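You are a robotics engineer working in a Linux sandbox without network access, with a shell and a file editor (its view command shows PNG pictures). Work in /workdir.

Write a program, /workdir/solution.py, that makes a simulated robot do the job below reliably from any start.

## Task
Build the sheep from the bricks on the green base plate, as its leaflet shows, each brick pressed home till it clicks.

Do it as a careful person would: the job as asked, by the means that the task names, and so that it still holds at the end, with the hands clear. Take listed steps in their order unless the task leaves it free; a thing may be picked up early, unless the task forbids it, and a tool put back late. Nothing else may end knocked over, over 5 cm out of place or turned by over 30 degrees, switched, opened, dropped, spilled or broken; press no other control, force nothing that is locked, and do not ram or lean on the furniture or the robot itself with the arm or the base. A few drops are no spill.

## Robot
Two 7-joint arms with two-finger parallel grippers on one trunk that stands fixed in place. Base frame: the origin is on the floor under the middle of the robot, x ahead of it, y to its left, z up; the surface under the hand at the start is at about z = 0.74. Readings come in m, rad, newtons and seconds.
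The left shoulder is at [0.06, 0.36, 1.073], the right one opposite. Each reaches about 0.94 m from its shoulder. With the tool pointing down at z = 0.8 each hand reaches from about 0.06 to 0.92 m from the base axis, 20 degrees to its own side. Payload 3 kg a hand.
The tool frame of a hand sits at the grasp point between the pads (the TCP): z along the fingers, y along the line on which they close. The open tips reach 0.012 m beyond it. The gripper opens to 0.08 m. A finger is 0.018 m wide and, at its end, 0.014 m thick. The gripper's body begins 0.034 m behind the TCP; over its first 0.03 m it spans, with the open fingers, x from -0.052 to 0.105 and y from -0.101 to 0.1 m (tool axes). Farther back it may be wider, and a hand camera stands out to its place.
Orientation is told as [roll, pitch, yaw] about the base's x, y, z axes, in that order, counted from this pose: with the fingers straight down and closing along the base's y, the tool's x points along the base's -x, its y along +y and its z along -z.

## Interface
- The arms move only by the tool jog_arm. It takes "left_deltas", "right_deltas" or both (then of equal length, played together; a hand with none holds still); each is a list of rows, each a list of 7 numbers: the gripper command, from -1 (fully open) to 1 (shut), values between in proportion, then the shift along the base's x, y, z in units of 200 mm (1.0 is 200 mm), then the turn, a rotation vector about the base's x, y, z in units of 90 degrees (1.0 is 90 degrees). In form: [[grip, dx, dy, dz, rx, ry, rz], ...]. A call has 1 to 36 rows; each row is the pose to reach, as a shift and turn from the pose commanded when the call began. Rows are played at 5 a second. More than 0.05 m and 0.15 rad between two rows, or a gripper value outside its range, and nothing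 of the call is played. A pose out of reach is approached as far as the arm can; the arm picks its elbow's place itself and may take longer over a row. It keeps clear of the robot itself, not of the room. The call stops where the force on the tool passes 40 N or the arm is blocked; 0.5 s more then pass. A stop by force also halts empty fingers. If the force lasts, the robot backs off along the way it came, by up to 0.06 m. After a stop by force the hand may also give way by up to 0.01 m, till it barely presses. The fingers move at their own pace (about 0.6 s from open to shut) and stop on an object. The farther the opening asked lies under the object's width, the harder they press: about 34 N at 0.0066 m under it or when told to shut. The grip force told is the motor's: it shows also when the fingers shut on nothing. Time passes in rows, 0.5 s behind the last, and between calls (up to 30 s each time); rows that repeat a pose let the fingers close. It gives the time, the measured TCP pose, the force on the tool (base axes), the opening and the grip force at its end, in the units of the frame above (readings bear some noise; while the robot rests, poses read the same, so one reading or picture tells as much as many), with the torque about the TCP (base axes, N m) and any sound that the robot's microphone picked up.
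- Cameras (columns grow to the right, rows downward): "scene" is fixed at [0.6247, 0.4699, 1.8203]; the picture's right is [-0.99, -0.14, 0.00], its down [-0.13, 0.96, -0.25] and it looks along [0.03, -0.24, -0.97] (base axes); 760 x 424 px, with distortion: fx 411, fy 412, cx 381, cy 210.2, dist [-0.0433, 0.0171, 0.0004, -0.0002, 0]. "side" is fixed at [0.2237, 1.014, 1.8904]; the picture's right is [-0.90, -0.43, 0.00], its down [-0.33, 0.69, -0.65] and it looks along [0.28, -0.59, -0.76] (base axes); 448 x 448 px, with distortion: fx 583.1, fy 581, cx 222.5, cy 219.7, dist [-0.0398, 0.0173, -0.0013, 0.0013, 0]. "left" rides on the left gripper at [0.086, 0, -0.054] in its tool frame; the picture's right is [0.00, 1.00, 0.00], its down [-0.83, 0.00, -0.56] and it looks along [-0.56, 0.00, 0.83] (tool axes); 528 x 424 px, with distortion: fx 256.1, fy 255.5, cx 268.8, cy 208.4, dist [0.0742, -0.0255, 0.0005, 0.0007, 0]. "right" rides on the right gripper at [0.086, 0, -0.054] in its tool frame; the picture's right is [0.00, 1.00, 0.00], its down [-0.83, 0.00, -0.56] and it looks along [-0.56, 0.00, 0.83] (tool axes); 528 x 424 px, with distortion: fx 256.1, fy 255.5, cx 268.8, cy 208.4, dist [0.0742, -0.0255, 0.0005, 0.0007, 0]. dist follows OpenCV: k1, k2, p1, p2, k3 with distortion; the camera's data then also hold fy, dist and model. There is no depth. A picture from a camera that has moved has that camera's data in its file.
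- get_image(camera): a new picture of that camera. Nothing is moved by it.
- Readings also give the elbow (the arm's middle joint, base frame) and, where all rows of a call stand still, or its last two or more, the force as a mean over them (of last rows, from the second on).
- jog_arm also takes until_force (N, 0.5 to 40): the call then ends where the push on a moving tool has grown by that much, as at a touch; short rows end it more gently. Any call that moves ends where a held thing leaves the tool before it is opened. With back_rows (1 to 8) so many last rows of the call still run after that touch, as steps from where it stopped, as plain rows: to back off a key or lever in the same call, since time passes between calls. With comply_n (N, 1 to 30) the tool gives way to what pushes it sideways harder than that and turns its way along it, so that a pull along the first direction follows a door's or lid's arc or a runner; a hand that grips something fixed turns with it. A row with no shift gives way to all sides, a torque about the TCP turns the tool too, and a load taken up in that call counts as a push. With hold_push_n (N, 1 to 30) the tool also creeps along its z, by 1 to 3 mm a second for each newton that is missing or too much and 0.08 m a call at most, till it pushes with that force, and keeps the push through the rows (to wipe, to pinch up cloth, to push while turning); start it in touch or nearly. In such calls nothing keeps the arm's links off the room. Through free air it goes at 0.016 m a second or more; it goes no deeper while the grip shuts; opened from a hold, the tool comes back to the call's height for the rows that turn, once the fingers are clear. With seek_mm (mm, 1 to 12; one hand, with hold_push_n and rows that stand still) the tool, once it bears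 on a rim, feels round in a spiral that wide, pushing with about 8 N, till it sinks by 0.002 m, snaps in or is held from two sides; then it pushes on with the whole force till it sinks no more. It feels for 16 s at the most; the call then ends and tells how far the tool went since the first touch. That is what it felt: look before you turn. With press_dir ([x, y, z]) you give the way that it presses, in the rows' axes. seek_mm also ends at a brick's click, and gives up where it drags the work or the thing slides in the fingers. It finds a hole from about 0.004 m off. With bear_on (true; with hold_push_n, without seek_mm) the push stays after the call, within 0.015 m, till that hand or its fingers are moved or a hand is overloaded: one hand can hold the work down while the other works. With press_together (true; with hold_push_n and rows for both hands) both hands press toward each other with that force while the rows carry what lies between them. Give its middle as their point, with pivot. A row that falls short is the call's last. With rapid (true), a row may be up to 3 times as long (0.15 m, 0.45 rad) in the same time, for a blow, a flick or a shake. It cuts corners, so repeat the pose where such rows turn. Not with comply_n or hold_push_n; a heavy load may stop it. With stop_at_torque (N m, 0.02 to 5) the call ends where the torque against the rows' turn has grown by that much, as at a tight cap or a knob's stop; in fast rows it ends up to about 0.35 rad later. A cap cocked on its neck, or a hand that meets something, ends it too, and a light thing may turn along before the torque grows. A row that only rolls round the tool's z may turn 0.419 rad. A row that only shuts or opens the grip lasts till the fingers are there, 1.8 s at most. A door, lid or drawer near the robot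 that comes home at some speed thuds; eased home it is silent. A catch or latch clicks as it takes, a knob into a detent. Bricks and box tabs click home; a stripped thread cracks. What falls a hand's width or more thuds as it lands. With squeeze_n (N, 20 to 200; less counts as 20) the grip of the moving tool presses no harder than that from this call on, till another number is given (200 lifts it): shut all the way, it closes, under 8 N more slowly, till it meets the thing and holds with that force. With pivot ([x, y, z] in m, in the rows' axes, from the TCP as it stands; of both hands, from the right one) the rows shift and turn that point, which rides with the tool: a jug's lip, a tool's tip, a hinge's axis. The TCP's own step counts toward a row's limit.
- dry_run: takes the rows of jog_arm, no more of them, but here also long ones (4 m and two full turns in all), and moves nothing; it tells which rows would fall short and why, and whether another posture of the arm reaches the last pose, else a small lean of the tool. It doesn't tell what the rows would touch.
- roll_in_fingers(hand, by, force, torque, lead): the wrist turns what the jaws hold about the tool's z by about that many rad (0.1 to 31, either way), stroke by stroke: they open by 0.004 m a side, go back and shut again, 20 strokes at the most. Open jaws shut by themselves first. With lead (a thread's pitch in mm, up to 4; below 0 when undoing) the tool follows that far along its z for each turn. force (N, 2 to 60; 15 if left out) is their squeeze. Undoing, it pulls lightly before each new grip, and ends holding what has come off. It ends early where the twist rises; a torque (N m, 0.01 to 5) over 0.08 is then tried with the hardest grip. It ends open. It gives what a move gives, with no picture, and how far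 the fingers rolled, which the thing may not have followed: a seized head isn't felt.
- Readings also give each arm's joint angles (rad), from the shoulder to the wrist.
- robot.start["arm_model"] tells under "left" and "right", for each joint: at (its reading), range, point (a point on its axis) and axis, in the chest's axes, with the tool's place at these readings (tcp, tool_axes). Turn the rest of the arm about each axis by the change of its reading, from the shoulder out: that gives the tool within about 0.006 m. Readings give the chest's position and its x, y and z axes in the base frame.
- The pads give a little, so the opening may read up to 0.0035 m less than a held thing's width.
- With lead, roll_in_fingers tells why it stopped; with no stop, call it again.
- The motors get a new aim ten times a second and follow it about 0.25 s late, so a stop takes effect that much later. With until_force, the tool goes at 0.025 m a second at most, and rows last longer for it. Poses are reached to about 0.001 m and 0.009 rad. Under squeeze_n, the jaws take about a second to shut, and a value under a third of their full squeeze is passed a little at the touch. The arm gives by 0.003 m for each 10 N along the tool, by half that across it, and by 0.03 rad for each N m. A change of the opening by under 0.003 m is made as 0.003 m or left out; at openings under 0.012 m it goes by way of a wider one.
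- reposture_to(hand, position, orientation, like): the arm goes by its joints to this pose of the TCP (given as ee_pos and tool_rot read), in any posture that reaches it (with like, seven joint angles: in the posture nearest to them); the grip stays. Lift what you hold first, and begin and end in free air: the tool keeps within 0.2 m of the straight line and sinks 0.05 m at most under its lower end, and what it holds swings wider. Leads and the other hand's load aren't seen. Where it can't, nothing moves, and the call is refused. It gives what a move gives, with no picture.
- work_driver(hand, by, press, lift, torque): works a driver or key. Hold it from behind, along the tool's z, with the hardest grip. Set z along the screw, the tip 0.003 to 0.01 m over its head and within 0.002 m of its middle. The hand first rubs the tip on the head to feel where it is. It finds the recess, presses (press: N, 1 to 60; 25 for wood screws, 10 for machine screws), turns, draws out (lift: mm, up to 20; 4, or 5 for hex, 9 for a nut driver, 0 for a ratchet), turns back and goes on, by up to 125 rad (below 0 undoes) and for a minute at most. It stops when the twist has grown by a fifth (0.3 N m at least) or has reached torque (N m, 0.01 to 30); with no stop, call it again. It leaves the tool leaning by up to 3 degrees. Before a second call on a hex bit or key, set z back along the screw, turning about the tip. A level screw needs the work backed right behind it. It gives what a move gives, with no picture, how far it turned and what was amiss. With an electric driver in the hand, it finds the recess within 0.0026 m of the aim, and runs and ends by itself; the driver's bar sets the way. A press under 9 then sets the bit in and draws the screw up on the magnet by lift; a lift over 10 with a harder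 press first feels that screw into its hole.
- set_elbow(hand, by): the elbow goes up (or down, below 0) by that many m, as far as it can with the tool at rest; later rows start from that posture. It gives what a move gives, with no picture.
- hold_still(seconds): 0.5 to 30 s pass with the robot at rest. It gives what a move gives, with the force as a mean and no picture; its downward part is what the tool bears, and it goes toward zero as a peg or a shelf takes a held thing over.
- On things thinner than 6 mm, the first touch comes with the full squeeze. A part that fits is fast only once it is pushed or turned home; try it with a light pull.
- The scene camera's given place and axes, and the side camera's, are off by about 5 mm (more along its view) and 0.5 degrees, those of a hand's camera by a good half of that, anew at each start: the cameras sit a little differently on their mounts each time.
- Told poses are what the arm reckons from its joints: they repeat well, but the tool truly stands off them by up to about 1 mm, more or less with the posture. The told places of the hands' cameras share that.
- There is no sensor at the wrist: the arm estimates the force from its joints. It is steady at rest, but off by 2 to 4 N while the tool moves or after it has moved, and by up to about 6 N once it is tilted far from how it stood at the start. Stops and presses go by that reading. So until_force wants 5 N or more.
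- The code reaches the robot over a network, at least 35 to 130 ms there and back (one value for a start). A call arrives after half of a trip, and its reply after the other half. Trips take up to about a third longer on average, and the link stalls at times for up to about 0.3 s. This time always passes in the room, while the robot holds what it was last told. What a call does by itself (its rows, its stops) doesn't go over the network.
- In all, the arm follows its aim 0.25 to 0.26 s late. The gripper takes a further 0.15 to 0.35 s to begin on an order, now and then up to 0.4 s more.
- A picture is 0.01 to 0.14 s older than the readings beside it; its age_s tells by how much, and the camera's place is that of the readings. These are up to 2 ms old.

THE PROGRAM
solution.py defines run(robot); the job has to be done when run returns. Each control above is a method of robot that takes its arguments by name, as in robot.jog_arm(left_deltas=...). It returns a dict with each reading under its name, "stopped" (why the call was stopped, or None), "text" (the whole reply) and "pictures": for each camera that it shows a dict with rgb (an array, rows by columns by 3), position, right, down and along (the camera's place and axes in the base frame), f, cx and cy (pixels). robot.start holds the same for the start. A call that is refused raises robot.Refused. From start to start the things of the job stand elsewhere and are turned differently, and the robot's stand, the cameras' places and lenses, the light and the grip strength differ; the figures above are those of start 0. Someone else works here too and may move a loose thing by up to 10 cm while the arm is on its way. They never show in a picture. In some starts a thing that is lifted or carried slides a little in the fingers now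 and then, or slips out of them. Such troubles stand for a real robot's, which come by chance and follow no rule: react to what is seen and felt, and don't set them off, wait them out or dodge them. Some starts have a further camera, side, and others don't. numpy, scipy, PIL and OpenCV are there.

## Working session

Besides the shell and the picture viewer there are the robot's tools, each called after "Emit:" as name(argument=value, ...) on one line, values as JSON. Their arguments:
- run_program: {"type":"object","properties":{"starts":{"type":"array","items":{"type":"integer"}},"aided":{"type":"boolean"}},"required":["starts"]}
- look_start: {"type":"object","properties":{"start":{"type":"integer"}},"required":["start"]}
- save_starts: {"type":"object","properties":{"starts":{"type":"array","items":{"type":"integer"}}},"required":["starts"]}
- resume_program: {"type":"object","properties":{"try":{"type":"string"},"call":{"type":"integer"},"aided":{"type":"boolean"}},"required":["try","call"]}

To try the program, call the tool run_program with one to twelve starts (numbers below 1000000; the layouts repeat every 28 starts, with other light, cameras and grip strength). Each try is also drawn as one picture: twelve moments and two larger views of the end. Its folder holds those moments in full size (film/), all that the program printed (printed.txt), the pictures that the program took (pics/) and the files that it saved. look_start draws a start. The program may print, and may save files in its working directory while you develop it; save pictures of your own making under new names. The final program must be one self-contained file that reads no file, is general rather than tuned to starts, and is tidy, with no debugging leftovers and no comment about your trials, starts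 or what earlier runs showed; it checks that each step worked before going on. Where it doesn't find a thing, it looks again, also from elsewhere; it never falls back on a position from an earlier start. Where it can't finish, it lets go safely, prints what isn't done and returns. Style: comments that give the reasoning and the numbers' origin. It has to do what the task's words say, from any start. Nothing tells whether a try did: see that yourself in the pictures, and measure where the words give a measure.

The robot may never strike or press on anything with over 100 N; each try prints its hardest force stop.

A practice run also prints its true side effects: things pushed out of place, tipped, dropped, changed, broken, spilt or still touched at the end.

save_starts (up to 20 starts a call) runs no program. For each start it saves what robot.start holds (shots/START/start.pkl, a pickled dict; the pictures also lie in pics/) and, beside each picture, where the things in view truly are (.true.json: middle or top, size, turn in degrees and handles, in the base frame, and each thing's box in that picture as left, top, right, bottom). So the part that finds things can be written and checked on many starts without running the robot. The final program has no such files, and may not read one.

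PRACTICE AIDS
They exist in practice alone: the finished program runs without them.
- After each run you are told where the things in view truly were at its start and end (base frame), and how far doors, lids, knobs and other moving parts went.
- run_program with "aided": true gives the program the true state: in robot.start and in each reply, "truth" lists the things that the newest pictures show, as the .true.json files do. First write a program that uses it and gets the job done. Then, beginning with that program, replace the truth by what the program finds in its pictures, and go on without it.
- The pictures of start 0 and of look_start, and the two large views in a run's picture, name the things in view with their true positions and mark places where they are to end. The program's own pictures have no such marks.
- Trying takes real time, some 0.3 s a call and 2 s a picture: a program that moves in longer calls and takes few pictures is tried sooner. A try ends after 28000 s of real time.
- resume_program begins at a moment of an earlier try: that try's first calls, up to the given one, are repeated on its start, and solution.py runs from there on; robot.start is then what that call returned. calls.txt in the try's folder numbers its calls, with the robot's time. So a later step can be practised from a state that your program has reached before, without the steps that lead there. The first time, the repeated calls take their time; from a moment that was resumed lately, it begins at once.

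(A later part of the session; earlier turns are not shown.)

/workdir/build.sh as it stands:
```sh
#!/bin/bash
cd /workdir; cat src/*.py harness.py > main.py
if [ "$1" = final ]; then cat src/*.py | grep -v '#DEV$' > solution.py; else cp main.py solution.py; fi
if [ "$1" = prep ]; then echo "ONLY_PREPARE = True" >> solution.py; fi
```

```bash
cd /workdir && ls && wc -l src/*.py harness.py build.sh
```

```text
bias.pkl
bias2.pkl
build.sh
dev.py
exp1.py
exp2.py
exp3.py
feat.pkl
harness.py
kin.py
main.py
mont.py
mounts.pkl
pics
runs
shots
solution.py
src
src_ctx4
start0
t_bias.py
t_bias2.py
t_blk.py
t_cal.py
t_cal2.py
t_col.py
t_const.py
t_dbg.py
t_det.py
t_far.py
t_feat.py
t_fing.py
t_h.py
t_lost.py
t_plan.py
t_plate.py
t_press.py
t_replay.py
t_sl.py
t_sl2.py
t_y.py
util.py
viz.py
  314 src/a_geom.py
  228 src/b_view.py
  198 src/c_hand.py
  217 src/d_find.py
  131 src/e_table.py
  230 src/f_plan.py
   35 src/f_stray.py
  390 src/g_job.py
   80 harness.py
    4 build.sh
 1827 total
```

```bash
cd /workdir && cat src/a_geom.py src/b_view.py
```

```text
import contextlib
import functools
import itertools
import re

import cv2
import numpy as np
from scipy.spatial import ConvexHull
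from scipy.spatial.transform import Rotation

# ----------------------------------------------------------------------------
# Frames (4 x 4 matrices; metres and radians throughout)
# ----------------------------------------------------------------------------


def frame(xyz=(0, 0, 0), turn=(0, 0, 0)):
    """A frame from its origin and a rotation vector."""
    t = np.eye(4)
    t[:3, :3] = cv2.Rodrigues(np.array(turn, float))[0]
    t[:3, 3] = xyz
    return t


def flat(x, y, z, yaw):
    return frame((x, y, z), (0, 0, yaw))


def inverse(t):
    r = np.eye(4)
    r[:3, :3] = t[:3, :3].T
    r[:3, 3] = -t[:3, :3].T @ t[:3, 3]
    return r


def apply(t, points):
    return np.asarray(points) @ t[:3, :3].T + t[:3, 3]


def rotvec(t):
    return Rotation.from_matrix(t[:3, :3]).as_rotvec()


def yaw_of(t):
    return np.arctan2(t[1, 0], t[0, 0])


def wrap(angle, period=2 * np.pi):
    return (angle + period / 2) % period - period / 2


def raised(t, height):
    return frame((0, 0, height)) @ t


def box(x, y, z):
    """Corners of a box from its (low, high) extents."""
    return np.array(list(itertools.product(x, y, z)), float)


class Solid:
    """A convex body: its corners and the planes that bound it."""

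    def __init__(self, corners, planes=None):
        self.corners = np.asarray(corners, float)
        if planes is None:
            planes = np.unique(ConvexHull(self.corners).equations.round(7), axis=0)
        self.planes = planes

    def moved(self, t):
        return Solid(apply(t, self.corners), self.planes @ inverse(t))

    def surface(self, spacing):
        """Points spread over its faces."""
        axes = [np.linspace(low, high, int((high - low) / spacing) + 2)
                for low, high in zip(self.corners.min(axis=0), self.corners.max(axis=0))]
        grid = np.stack(np.meshgrid(*axes), axis=-1).reshape(-1, 3)
        return np.vstack([self.corners, grid[np.abs(self.depth(grid)) < spacing / 3]])

    def lift_needed(self, points, margin):
        """How far the points must rise to pass over the body, grown by margin."""
        low, high = self.corners.min(axis=0) - margin, self.corners.max(axis=0) + margin
        points = points[(points < high).all(axis=1) & (points[:, :2] > low[:2]).all(axis=1)]
        planes = self.planes[self.planes[:, 2] > -0.01]
        within = margin - points @ planes[:, :3].T - planes[:, 3]
        return (within / np.maximum(planes[:, 2], 1e-6)).min(axis=1).max(initial=0.0)

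    def heights_at(self, x, y):
        """Where a plumb line enters the body from below, and where it leaves it."""
        planes = self.planes[np.abs(self.planes[:, 2]) > 0.01]
        z = -planes @ (x, y, 0, 1) / planes[:, 2]
        return z[planes[:, 2] < 0].max(), z[planes[:, 2] > 0].min()

    def depth(self, points):
        """How deep each point lies inside the body; below 0 outside."""
        return -(points @ self.planes[:, :3].T + self.planes[:, 3]).max(axis=-1)

    def hides(self, points, eye, margin):
        """Which points the body, grown by margin, hides from the eye."""
        out = points @ self.planes[:, :3].T + self.planes[:, 3] - margin
        rate = (eye - points) @ self.planes[:, :3].T
        cross = -out / np.where(np.abs(rate) < 1e-12, 1e-12, rate)
        enter = np.where(rate < 0, cross, 0).max(axis=1)
        leave = np.where(rate >= 0, cross, 1).min(axis=1)
        return np.maximum(enter, 0) < leave


# ----------------------------------------------------------------------------
# The bricks
# ----------------------------------------------------------------------------

TABLE = 0.74          # the height of its top
PITCH = 0.016         # from stud to stud
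LAYER = 0.0064        # a plate's height; a brick has three
PLAY = 0.00027        # a bevelled wall shows this far inside the stud grid
STUD_HEIGHT = 0.004
STUD_RADIUS = 0.0047
HOLE_RADIUS = 0.00285
SLOPE_LIP = 0.007     # the upright strip at the foot of a slope


class Model:
    """Bodies, studs and the edges a camera can see, in a frame of their own.

    Each row of edges is one sample: its point, its tangent, and 1 if the edge is
    known to be darker on its inner side, as the rim of a stud's hole is.
    """

    def __init__(self, solids, studs, edges):
        self.solids, self.studs, self.edges = solids, studs, edges

    def moved(self, t):
        edges = np.c_[apply(t, self.edges[:, :3]), self.edges[:, 3:6] @ t[:3, :3].T, self.edges[:, 6]]
        return Model([s.moved(t) for s in self.solids], apply(t, self.studs), edges)

    def __add__(self, other):
        return Model(self.solids + other.solids, np.vstack([self.studs, other.studs]),
                     np.vstack([self.edges, other.edges]))

    def seen_edges(self, eye, blockers=()):
        """The edge samples in sight of the eye; blockers are other solids."""
        edges = self.edges
        for solids, margin in ((self.solids, -0.00015), (blockers, 0.0005)):
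            for solid in solids:
                edges = edges[~solid.hides(edges[:, :3], eye, margin)]
        # A stud's hole shows only from above it.
        sight = eye - edges[:, :3]
        shown = (edges[:, 6] == 0) | (sight[:, 2] > 0.15 * np.linalg.norm(sight, axis=1))
        edges, sight = edges[shown], sight[shown]
        # A stud hides a point if the line of sight passes it below its top.
        if len(self.studs) and len(edges) and sight[:, 2].min() > 0:
            run = sight[:, None, :2] / sight[:, None, 2:]
            away = self.studs[None] - edges[:, None, :3]
            rise = (away[..., :2] * run).sum(-1) / np.maximum((run ** 2).sum(-1), 1e-9)
            top = away[..., 2] + STUD_HEIGHT
            rise = np.clip(rise, np.maximum(away[..., 2], 0), top)
            miss = np.linalg.norm(away[..., :2] - run * rise[..., None], axis=-1)
            edges = edges[~((miss < STUD_RADIUS + 0.0003) & (top > 0.0005)).any(axis=1)]
        return edges


def line_samples(a, b, dark=False):
    """A sample each millimetre, sparing the corners, where edges meet."""
    a, b = np.array(a, float), np.array(b, float)
    length = np.linalg.norm(b - a)
    along = np.arange(0.001, length - 0.0008, 0.001)[:, None]
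    way = (b - a) / length
    return np.c_[a + along * way, np.tile([*way, dark], (len(along), 1))]


def circle_samples(middle, radius, count, dark=False):
    angle = (np.arange(count) + 0.5) * 2 * np.pi / count
    cos, sin, zero = np.cos(angle), np.sin(angle), np.zeros(count)
    return np.c_[middle + radius * np.c_[cos, sin, zero], -sin, cos, zero, zero + dark]


class Shape:
    """A kind of brick. Its frame sits in the middle of its underside, x along
    its length; a slope falls toward +x."""

    def __init__(self, long, wide, layers, form="box"):
        self.form, self.height = form, layers * LAYER
        self.half = np.array([long, wide]) * PITCH / 2 - PLAY
        self.size = np.array([*2 * self.half, self.height + STUD_HEIGHT])
        self.middle = np.array([0, 0, self.size[2] / 2])
        # The turn after which the shape looks the same again.
        self.period = 2 * np.pi / (1 if form == "slope" else 4 if long == wide else 2)
        (hx, hy), h = self.half, self.height
        columns = (np.arange(long) - (long - 1) / 2) * PITCH
        rows = (np.arange(wide) - (wide - 1) / 2) * PITCH
        if form == "round":
            edges = [circle_samples((0, 0, z), hx, 96) for z in (0, h)]
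            corners = np.vstack([circle_samples((0, 0, z), hx, 24)[:, :3] for z in (0, h)])
        else:
            side = [(-hx, 0), (hx, 0), (hx, h), (-hx, h)]
            if form == "slope":
                side[2:3] = [(hx, SLOPE_LIP), (0, h)]
                columns = columns[:1]
            corners = [(x, y, z) for x, z in side for y in (-hy, hy)]
            edges = [line_samples((x, -hy, z), (x, hy, z)) for x, z in side]
            for (x0, z0), (x1, z1) in zip(side, side[1:] + side[:1]):
                edges += [line_samples((x0, y, z0), (x1, y, z1)) for y in (-hy, hy)]
        studs = np.array([(x, y, h) for x in columns for y in rows])
        edges += [circle_samples(s + (0, 0, STUD_HEIGHT), HOLE_RADIUS, 16, True) for s in studs]
        self.model = Model([Solid(corners)], studs, np.vstack(edges))
        ring = np.vstack([circle_samples((0, 0, z), STUD_RADIUS, 8)[:, :3]
                          for z in (0, STUD_HEIGHT)])
        self.outlines = [self.model.solids[0].corners] + [s + ring for s in studs]
        self.hull = Solid(np.vstack(self.outlines))

    def between_walls(self, axis):
        """The part that lies between two opposite faces, where jaws can hold it. From
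        front to back, that is no more of a slope than the strip at its foot."""
        extents = [(-self.half[0], self.half[0]), (-self.half[1], self.half[1]), (0, self.height)]
        if self.form == "slope" and axis == 0:
            extents[2] = (0, SLOPE_LIP)
        if self.form == "slope" and axis == 2:
            extents[0] = (-self.half[0], 0)
        return Solid(box(*extents))


BASE = Shape(10, 6, 1)
SHAPES = {
    "2x2 brick": Shape(2, 2, 3), "2x3 brick": Shape(3, 2, 3), "2x4 brick": Shape(4, 2, 3),
    "1x2 brick": Shape(2, 1, 3), "slope": Shape(2, 2, 3, "slope"),
    "round brick": Shape(2, 2, 3, "round"), "2x2 plate": Shape(2, 2, 1),
    "2x4 plate": Shape(4, 2, 1), "2x6 plate": Shape(6, 2, 1), "1x4 plate": Shape(4, 1, 1),
}


class Step:
    """One brick of the leaflet and its seat in the base plate's frame. Where it
    goes in beside another, aside is the way that leads off that one."""

    def __init__(self, colour, shape, x, y, layer, quarter_turns=0, aside=(0, 0)):
        self.kind, self.shape = (colour, shape), SHAPES[shape]
        self.name, self.aside = f"{colour} {shape}", np.array([*aside, 0.0])
        self.seat = flat(x * PITCH, y * PITCH, (1 + layer) * LAYER, quarter_turns * np.pi / 2)

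    def studs_under(self, studs):
        """Those of the studs that this brick sits on."""
        local = np.abs(apply(inverse(self.seat), studs))
        return studs[(local < [*self.shape.half, 0.001]).all(axis=1)]


# The leaflet's steps 2 to 10, in its order (step 1 is the base plate). A brick's
# middle is counted in studs from the plate's middle, x toward the sheep's head,
# and its underside in plate heights above the plate.
SHEEP = [
    Step("black", "2x2 brick", -2, 0, 0),                      # 2: hind legs
    Step("black", "2x2 brick", 2, 0, 0),                       #    forelegs
    Step("white", "2x6 plate", 0, 0, 3),                       # 3: belly
    Step("white", "2x4 brick", -2, 0, 4),                      # 4: lower body
    Step("white", "2x4 brick", 2, 0, 4, aside=(1, 0)),
    Step("white", "slope", -3, 0, 7, 2),                       # 5: rump
    Step("white", "2x4 brick", 0, 0, 7, aside=(1, 0)),         #    upper body
    Step("white", "2x2 brick", 3, 0, 7, aside=(1, 0)),
    Step("white", "2x4 plate", 0, 0, 10),                      # 6: back
    Step("red", "2x2 plate", 3, 0, 10, aside=(1, 0)),          #    collar
    Step("black", "2x3 brick", 3.5, 0, 11),                    # 7: head
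    Step("black", "1x4 plate", 2.5, 0, 14, 1),                 # 8: ears
    Step("black", "slope", 4, 0, 14, aside=(1, 0)),            #    face
    Step("white", "1x2 brick", 2.5, 0, 15, 1, aside=(-1, 0)),  # 9: tuft
    Step("yellow", "round brick", -4, -2, 0, aside=(0, -1)),   # 10: by the rump
]
KINDS = sorted({step.kind for step in SHEEP})
# BUILT[n] is the base plate with the first n bricks on it.
BUILT = list(itertools.accumulate((step.shape.model.moved(step.seat) for step in SHEEP),
                                  initial=BASE.model))


# ----------------------------------------------------------------------------
# The hand (tool axes: z along the fingers, y across the jaws, the camera at +x)
# ----------------------------------------------------------------------------

TIP = 0.012           # the fingertips reach this far beyond the tool's origin
FULL_OPENING = 0.08
# The gripper's body, the camera, the box opposite it, and the wrist.
HAND_BODY = np.vstack([Solid(box(*extents)).surface(0.01) for extents in (
    ((-0.025, 0.025), (-0.101, 0.101), (-0.115, -0.034)),
    ((0.025, 0.105), (-0.017, 0.017), (-0.095, -0.054)),
    ((-0.052, -0.025), (-0.017, 0.017), (-0.095, -0.054)),
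    ((-0.06, 0.06), (-0.06, 0.06), (-0.25, -0.115)))])


def finger_solids(opening):
    """Each finger as its pad and the shank that flares out above it."""
    solids = []
    for side in (-1, 1):
        y = side * (opening / 2 + np.array([0, 0.0145, 0.006, 0.011, 0.027]))
        solids.append(Solid(box((-0.009, 0.009), y[:2], (-0.007, TIP))))
        solids.append(Solid(np.vstack([box((-0.009, 0.009), (y[2], y[1]), (-0.006,)),
                                       box((-0.011, 0.011), y[3:], (-0.022, -0.04))])))
    return solids


@functools.lru_cache(maxsize=64)
def hand_points(opening):
    """Points all over the hand, to test it against what stands on the table."""
    return np.vstack([HAND_BODY, *(finger.surface(0.005) for finger in finger_solids(opening))])


def pad_edges(opening):
    """The outline of the dark rubber pads as the hand's camera sees it, run round
    anticlockwise. The sizes are measured on the gripper."""
    half, top, end = 0.009, -0.006, 0.0089
    edges = []
    for side in (-1, 1):
        inner, back, side_back = side * (opening / 2 + np.array([0.002, 0.0085, 0.0094]))
        for a, b in (((half, inner, end), (half, side_back, end)),
                     ((half, side_back, end), (half, side_back, top)),
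                     ((half, back, top), (-half, back, top)),
                     ((-half, back, top), (-half, inner, top))):
            edges.append(line_samples(*(a, b)[::-side], dark=True))
    return np.vstack(edges)


# ----------------------------------------------------------------------------
# Pictures, and fitting models to their edges
# ----------------------------------------------------------------------------


class View:
    """A picture with its camera's frame (x right, y down, z along the view)."""

    def __init__(self, picture, tool, mount, opening):
        self.tool, self.camera = tool, tool @ mount
        self.fingers = [solid.moved(tool) for solid in finger_solids(opening)]
        self.carried = []
        self.focal = np.array([picture["f"], picture.get("fy", picture["f"])])
        self.centre = np.array([picture["cx"], picture["cy"]])
        self.dist = np.array(picture.get("dist", np.zeros(5)), float)
        self.image = cv2.GaussianBlur(np.asarray(picture["rgb"], np.float32), (0, 0), 0.7)
        self.size = np.array(self.image.shape[1::-1])

    @property
    def eye(self):
        return self.camera[:3, 3]

    def pixels(self, local):
        """Pixels of points given in the camera's frame (OpenCV's lens model)."""
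        depth = np.maximum(local[..., 2], 1e-3)
        x, y = local[..., 0] / depth, local[..., 1] / depth
        k1, k2, p1, p2, k3 = self.dist
        # The polynomial folds back far outside the picture, so it is capped there.
        r2 = np.minimum(x * x + y * y, 2.0)
        radial = 1 + r2 * (k1 + r2 * (k2 + r2 * k3))
        bent = np.stack([x * radial + 2 * p1 * x * y + p2 * (r2 + 2 * x * x),
                         y * radial + 2 * p2 * x * y + p1 * (r2 + 2 * y * y)], axis=-1)
        return bent * self.focal + self.centre

    def project(self, points):
        return self.pixels(apply(inverse(self.camera), points))

    def inside(self, pixels, border=3):
        return ((pixels >= border) & (pixels <= self.size - 1 - border)).all(axis=-1)

    def on_level(self, pixels, z):
        """Where the pixels' lines of sight meet the height z."""
        bent = ((np.asarray(pixels, float) - self.centre) / self.focal).reshape(-1, 1, 2)
        plain = cv2.undistortPoints(bent, np.eye(3), self.dist).reshape(-1, 2)
        rays = np.c_[plain, np.ones(len(plain))] @ self.camera[:3, :3].T
        return self.eye + rays * ((z - self.eye[2]) / np.minimum(rays[:, 2], -1e-3))[:, None]

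    def edges_of(self, model, pose, blockers=()):
        """The edge samples of a model at this pose that the picture can show."""
        back = inverse(pose)
        others = [s.moved(back) for s in [*self.fingers, *blockers]]
        edges = model.seen_edges(apply(back, self.eye), others)
        return edges[self.inside(self.project(apply(pose, edges[:, :3])), 6)]

    def across(self, edges, to_camera):
        """Pixels of edge samples, and the directions across the edges there
        (outward on a circle seen from above)."""
        points, tangents = edges[:, :3], edges[:, 3:6]
        at = self.pixels(apply(to_camera, points))
        along = self.pixels(apply(to_camera, points + 1e-4 * tangents)) - at
        along /= np.maximum(np.linalg.norm(along, axis=1, keepdims=True), 1e-9)
        return at, np.c_[-along[:, 1], along[:, 0]]

    def contrast(self, at, normals, dark, reach):
        """Offsets across each edge (pixels) and the colour's slope at them."""
        offsets = np.arange(-reach - 0.5, reach + 0.6, 0.5)
        spots = at[:, None] + normals[:, None] * offsets[:, None]
        sideways = 0.8 * np.c_[normals[:, 1], -normals[:, 0]][:, None]
        colour = sum(cv2.remap(self.image, (spots + k * sideways).astype(np.float32), None,
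                               cv2.INTER_CUBIC, borderMode=cv2.BORDER_REPLICATE)
                     for k in (-1, 0, 1)) / 3
        return offsets[1:-1], steepness(colour[:, 2:] - colour[:, :-2], dark[:, None])


FAINT_EDGE = 5.0  # grey levels a pixel: some five times what the grain gives
# The share of a model's edges that is found. The right thing gives 0.5 to 0.8, and down
# to 0.3 where it is black on black or white on white; a wrong place gives about 0.2.
GOOD_FIT, POOR_FIT = 0.42, 0.27


def steepness(change, dark):
    """The size of a change of colour. Where the inner side is known to be dark,
    only a rise counts; that tells a hole's rim from the stud's outer edge."""
    fits = (dark == 0) | (change.sum(axis=-1) > 0)
    return np.linalg.norm(change, axis=-1) * fits


def sureness(slope):
    return slope ** 2 / (slope ** 2 + FAINT_EDGE ** 2)


def edge_offsets(view, at, normals, dark, reach):
    """For each sample the offset to the clearest edge nearby, and how sure that is."""
    offsets, slope = view.contrast(at, normals, dark, np.ceil(reach) + 0.5)
    left, mid, right = slope[:, :-2], slope[:, 1:-1], slope[:, 2:]
    peak = (mid >= left) & (mid > right)
    bend = np.minimum(left - 2 * mid + right, -1e-6)
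    where = offsets[1:-1] + np.clip(0.25 * (left - right) / bend, -0.25, 0.25)
    merit = peak * np.sqrt(mid) * sureness(mid) * np.exp(-(where / reach) ** 2)
    best = np.arange(len(at)), merit.argmax(axis=1)
    return where[best], (peak * sureness(mid))[best]


def fit_edges(terms, spread, reaches=(2, 1.5, 1, 1)):
    """Find the parameters that lay model edges on the edges of pictures.

    terms holds (view, edges, function from the parameters to the model's frame
    in the camera's). The parameters start at 0, and spread tells how far each
    is expected to stray from there. Each round seeks the edges within one of the
    reaches (pixels). Gives the parameters and the share of edge found.
    """
    spread = np.array(spread, float)
    x = np.zeros(len(spread))
    terms = [term for term in terms if len(term[1])]
    if not terms:
        return x, 0.0
    for reach in reaches:
        rows, misses, weights = [], [], []
        for view, edges, to_camera in terms:
            now = to_camera(x)
            at, normals = view.across(edges, now)
            offset, sure = edge_offsets(view, at, normals, edges[:, 6], reach)
            row = np.zeros((len(at), len(x)))
            for k, nudge in enumerate(np.eye(len(x)) * 1e-5):
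                nudged = to_camera(x + nudge)
                if not np.array_equal(nudged, now):
                    shift = view.pixels(apply(nudged, edges[:, :3])) - at
                    row[:, k] = (shift * normals).sum(axis=1) / 1e-5
            rows.append(row)
            misses.append(offset)
            weights.append(sure)
        rows, misses, weights = np.vstack(rows), np.hstack(misses), np.hstack(weights)
        change = np.zeros(len(x))
        for _ in range(6):
            # Cauchy weights shed samples that caught a wrong edge. A sample counts
            # as good to one pixel only, since its neighbours share its error.
            w = weights / (1 + ((misses - rows @ change) / (0.4 * reach)) ** 2)
            change = np.linalg.solve(rows.T @ (rows * w[:, None]) + np.diag(spread ** -2),
                                     rows.T @ (w * misses) - x / spread ** 2)
        x += change
    return x, float(np.mean(weights * np.exp(-((misses - rows @ change) / 0.7) ** 2)))


def best_pose(view, edges, poses):
    """Of many poses of a model, the one whose edges meet the most contrast."""
    if len(edges) == 0:
        return poses[len(poses) // 2]
    edges = edges[np.random.default_rng(0).permutation(len(edges))[:400]]
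    points = edges[:, :3]
    to_camera = inverse(view.camera) @ np.array(poses)
    _, normals = view.across(edges, to_camera[len(poses) // 2])
    at = view.pixels(points @ to_camera[:, :3, :3].transpose(0, 2, 1) + to_camera[:, None, :3, 3])
    ahead, behind = (cv2.remap(view.image, (at + k * normals).astype(np.float32), None,
                               cv2.INTER_LINEAR, borderMode=cv2.BORDER_REPLICATE)
                     for k in (0.7, -0.7))
    slope = steepness(ahead - behind, edges[:, 6]) / 1.4
    return poses[(slope / (slope + 2 * FAINT_EDGE)).mean(axis=1).argmax()]


def steps_within(limit, step):
    count = int(round(limit / step))
    return np.arange(-count, count + 1) * step


def slid(pose, x, y, yaw):
    """A pose shifted over the table and turned about its own origin."""
    moved = frame(turn=(0, 0, yaw)) @ pose
    moved[:3, 3] = pose[:3, 3] + (x, y, 0)
    return moved


def fit_on_table(view, model, pose, shift=0.003, turn=0.05, blockers=()):
    """Refine the pose of a thing that lies on the table; gives it and its quality."""
    pixel = np.linalg.norm(view.eye - pose[:3, 3]) / view.focal[0]
    size = np.linalg.norm(model.edges[:, :2], axis=1).max()
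    grid = steps_within(shift, max(pixel, shift / 8))
    turned = [slid(pose, 0, 0, yaw) for yaw in steps_within(turn, max(pixel / size, turn / 6))]
    shifts = np.zeros((len(grid) ** 2, 4, 4))
    shifts[:, :2, 3] = list(itertools.product(grid, grid))
    pose = best_pose(view, view.edges_of(model, pose, blockers),
                     (np.array(turned)[:, None] + shifts).reshape(-1, 4, 4))
    back = inverse(view.camera)
    x, quality = fit_edges([(view, view.edges_of(model, pose, blockers),
                             lambda x: back @ slid(pose, *x))], (0.005, 0.005, 0.2))
    return slid(pose, *x), quality


def fit_in_space(views, model, pose, spread, blockers=(), **options):
    """Refine a pose in all six ways; spread holds three shifts and three turns."""
    x, quality = fit_edges([(view, view.edges_of(model, pose, blockers),
                             lambda x, seen=inverse(view.camera) @ pose: seen @ frame(x[:3], x[3:]))
                            for view in views], spread, **options)
    return pose @ frame(x[:3], x[3:]), quality


def told_camera(picture):
    u, _, vt = np.linalg.svd(np.array([picture[k] for k in ("right", "down", "along")]).T)
    camera = np.eye(4)
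    camera[:3, :3], camera[:3, 3] = u @ vt, picture["position"]
    return camera


def fit_mount(view, opening):
    """Where the camera truly sits on the hand, from where it sees the pads.

    Its told place is off by some 3 mm and 0.3 degrees. The pads fix it best right
    between the jaws, which is where it matters. Gives the mount and its quality.
    """
    edges, grid = pad_edges(opening), steps_within(0.011, 0.0008)
    shifts = np.tile(np.eye(4), (len(grid) ** 3, 1, 1))
    shifts[:, :3, 3] = list(itertools.product(grid, grid, grid))
    seen = inverse(view.camera) @ best_pose(view, edges, view.tool @ shifts)
    x, quality = fit_edges([(view, edges, lambda x: frame(x[:3], x[3:]) @ seen)],
                           [0.003] * 6)
    return inverse(frame(x[:3], x[3:]) @ seen), quality


def level_mount(view, opening, model, plate):
    """A better mount from the pads and the base plate together. The plate is
    wide and lies at a known height, so it tells the distance that the pads can't."""
    seen, lying = inverse(view.camera) @ view.tool, inverse(view.tool)
    x, _ = fit_edges([(view, pad_edges(opening), lambda x: seen @ frame(x[:3], x[3:6])),
                      (view, view.edges_of(model, plate),
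                       lambda x: seen @ frame(x[:3], x[3:6]) @ lying @ slid(plate, *x[6:]))],
                     [0.003] * 6 + [0.005, 0.005, 0.1])
    return inverse(seen @ frame(x[:3], x[3:6]))
```

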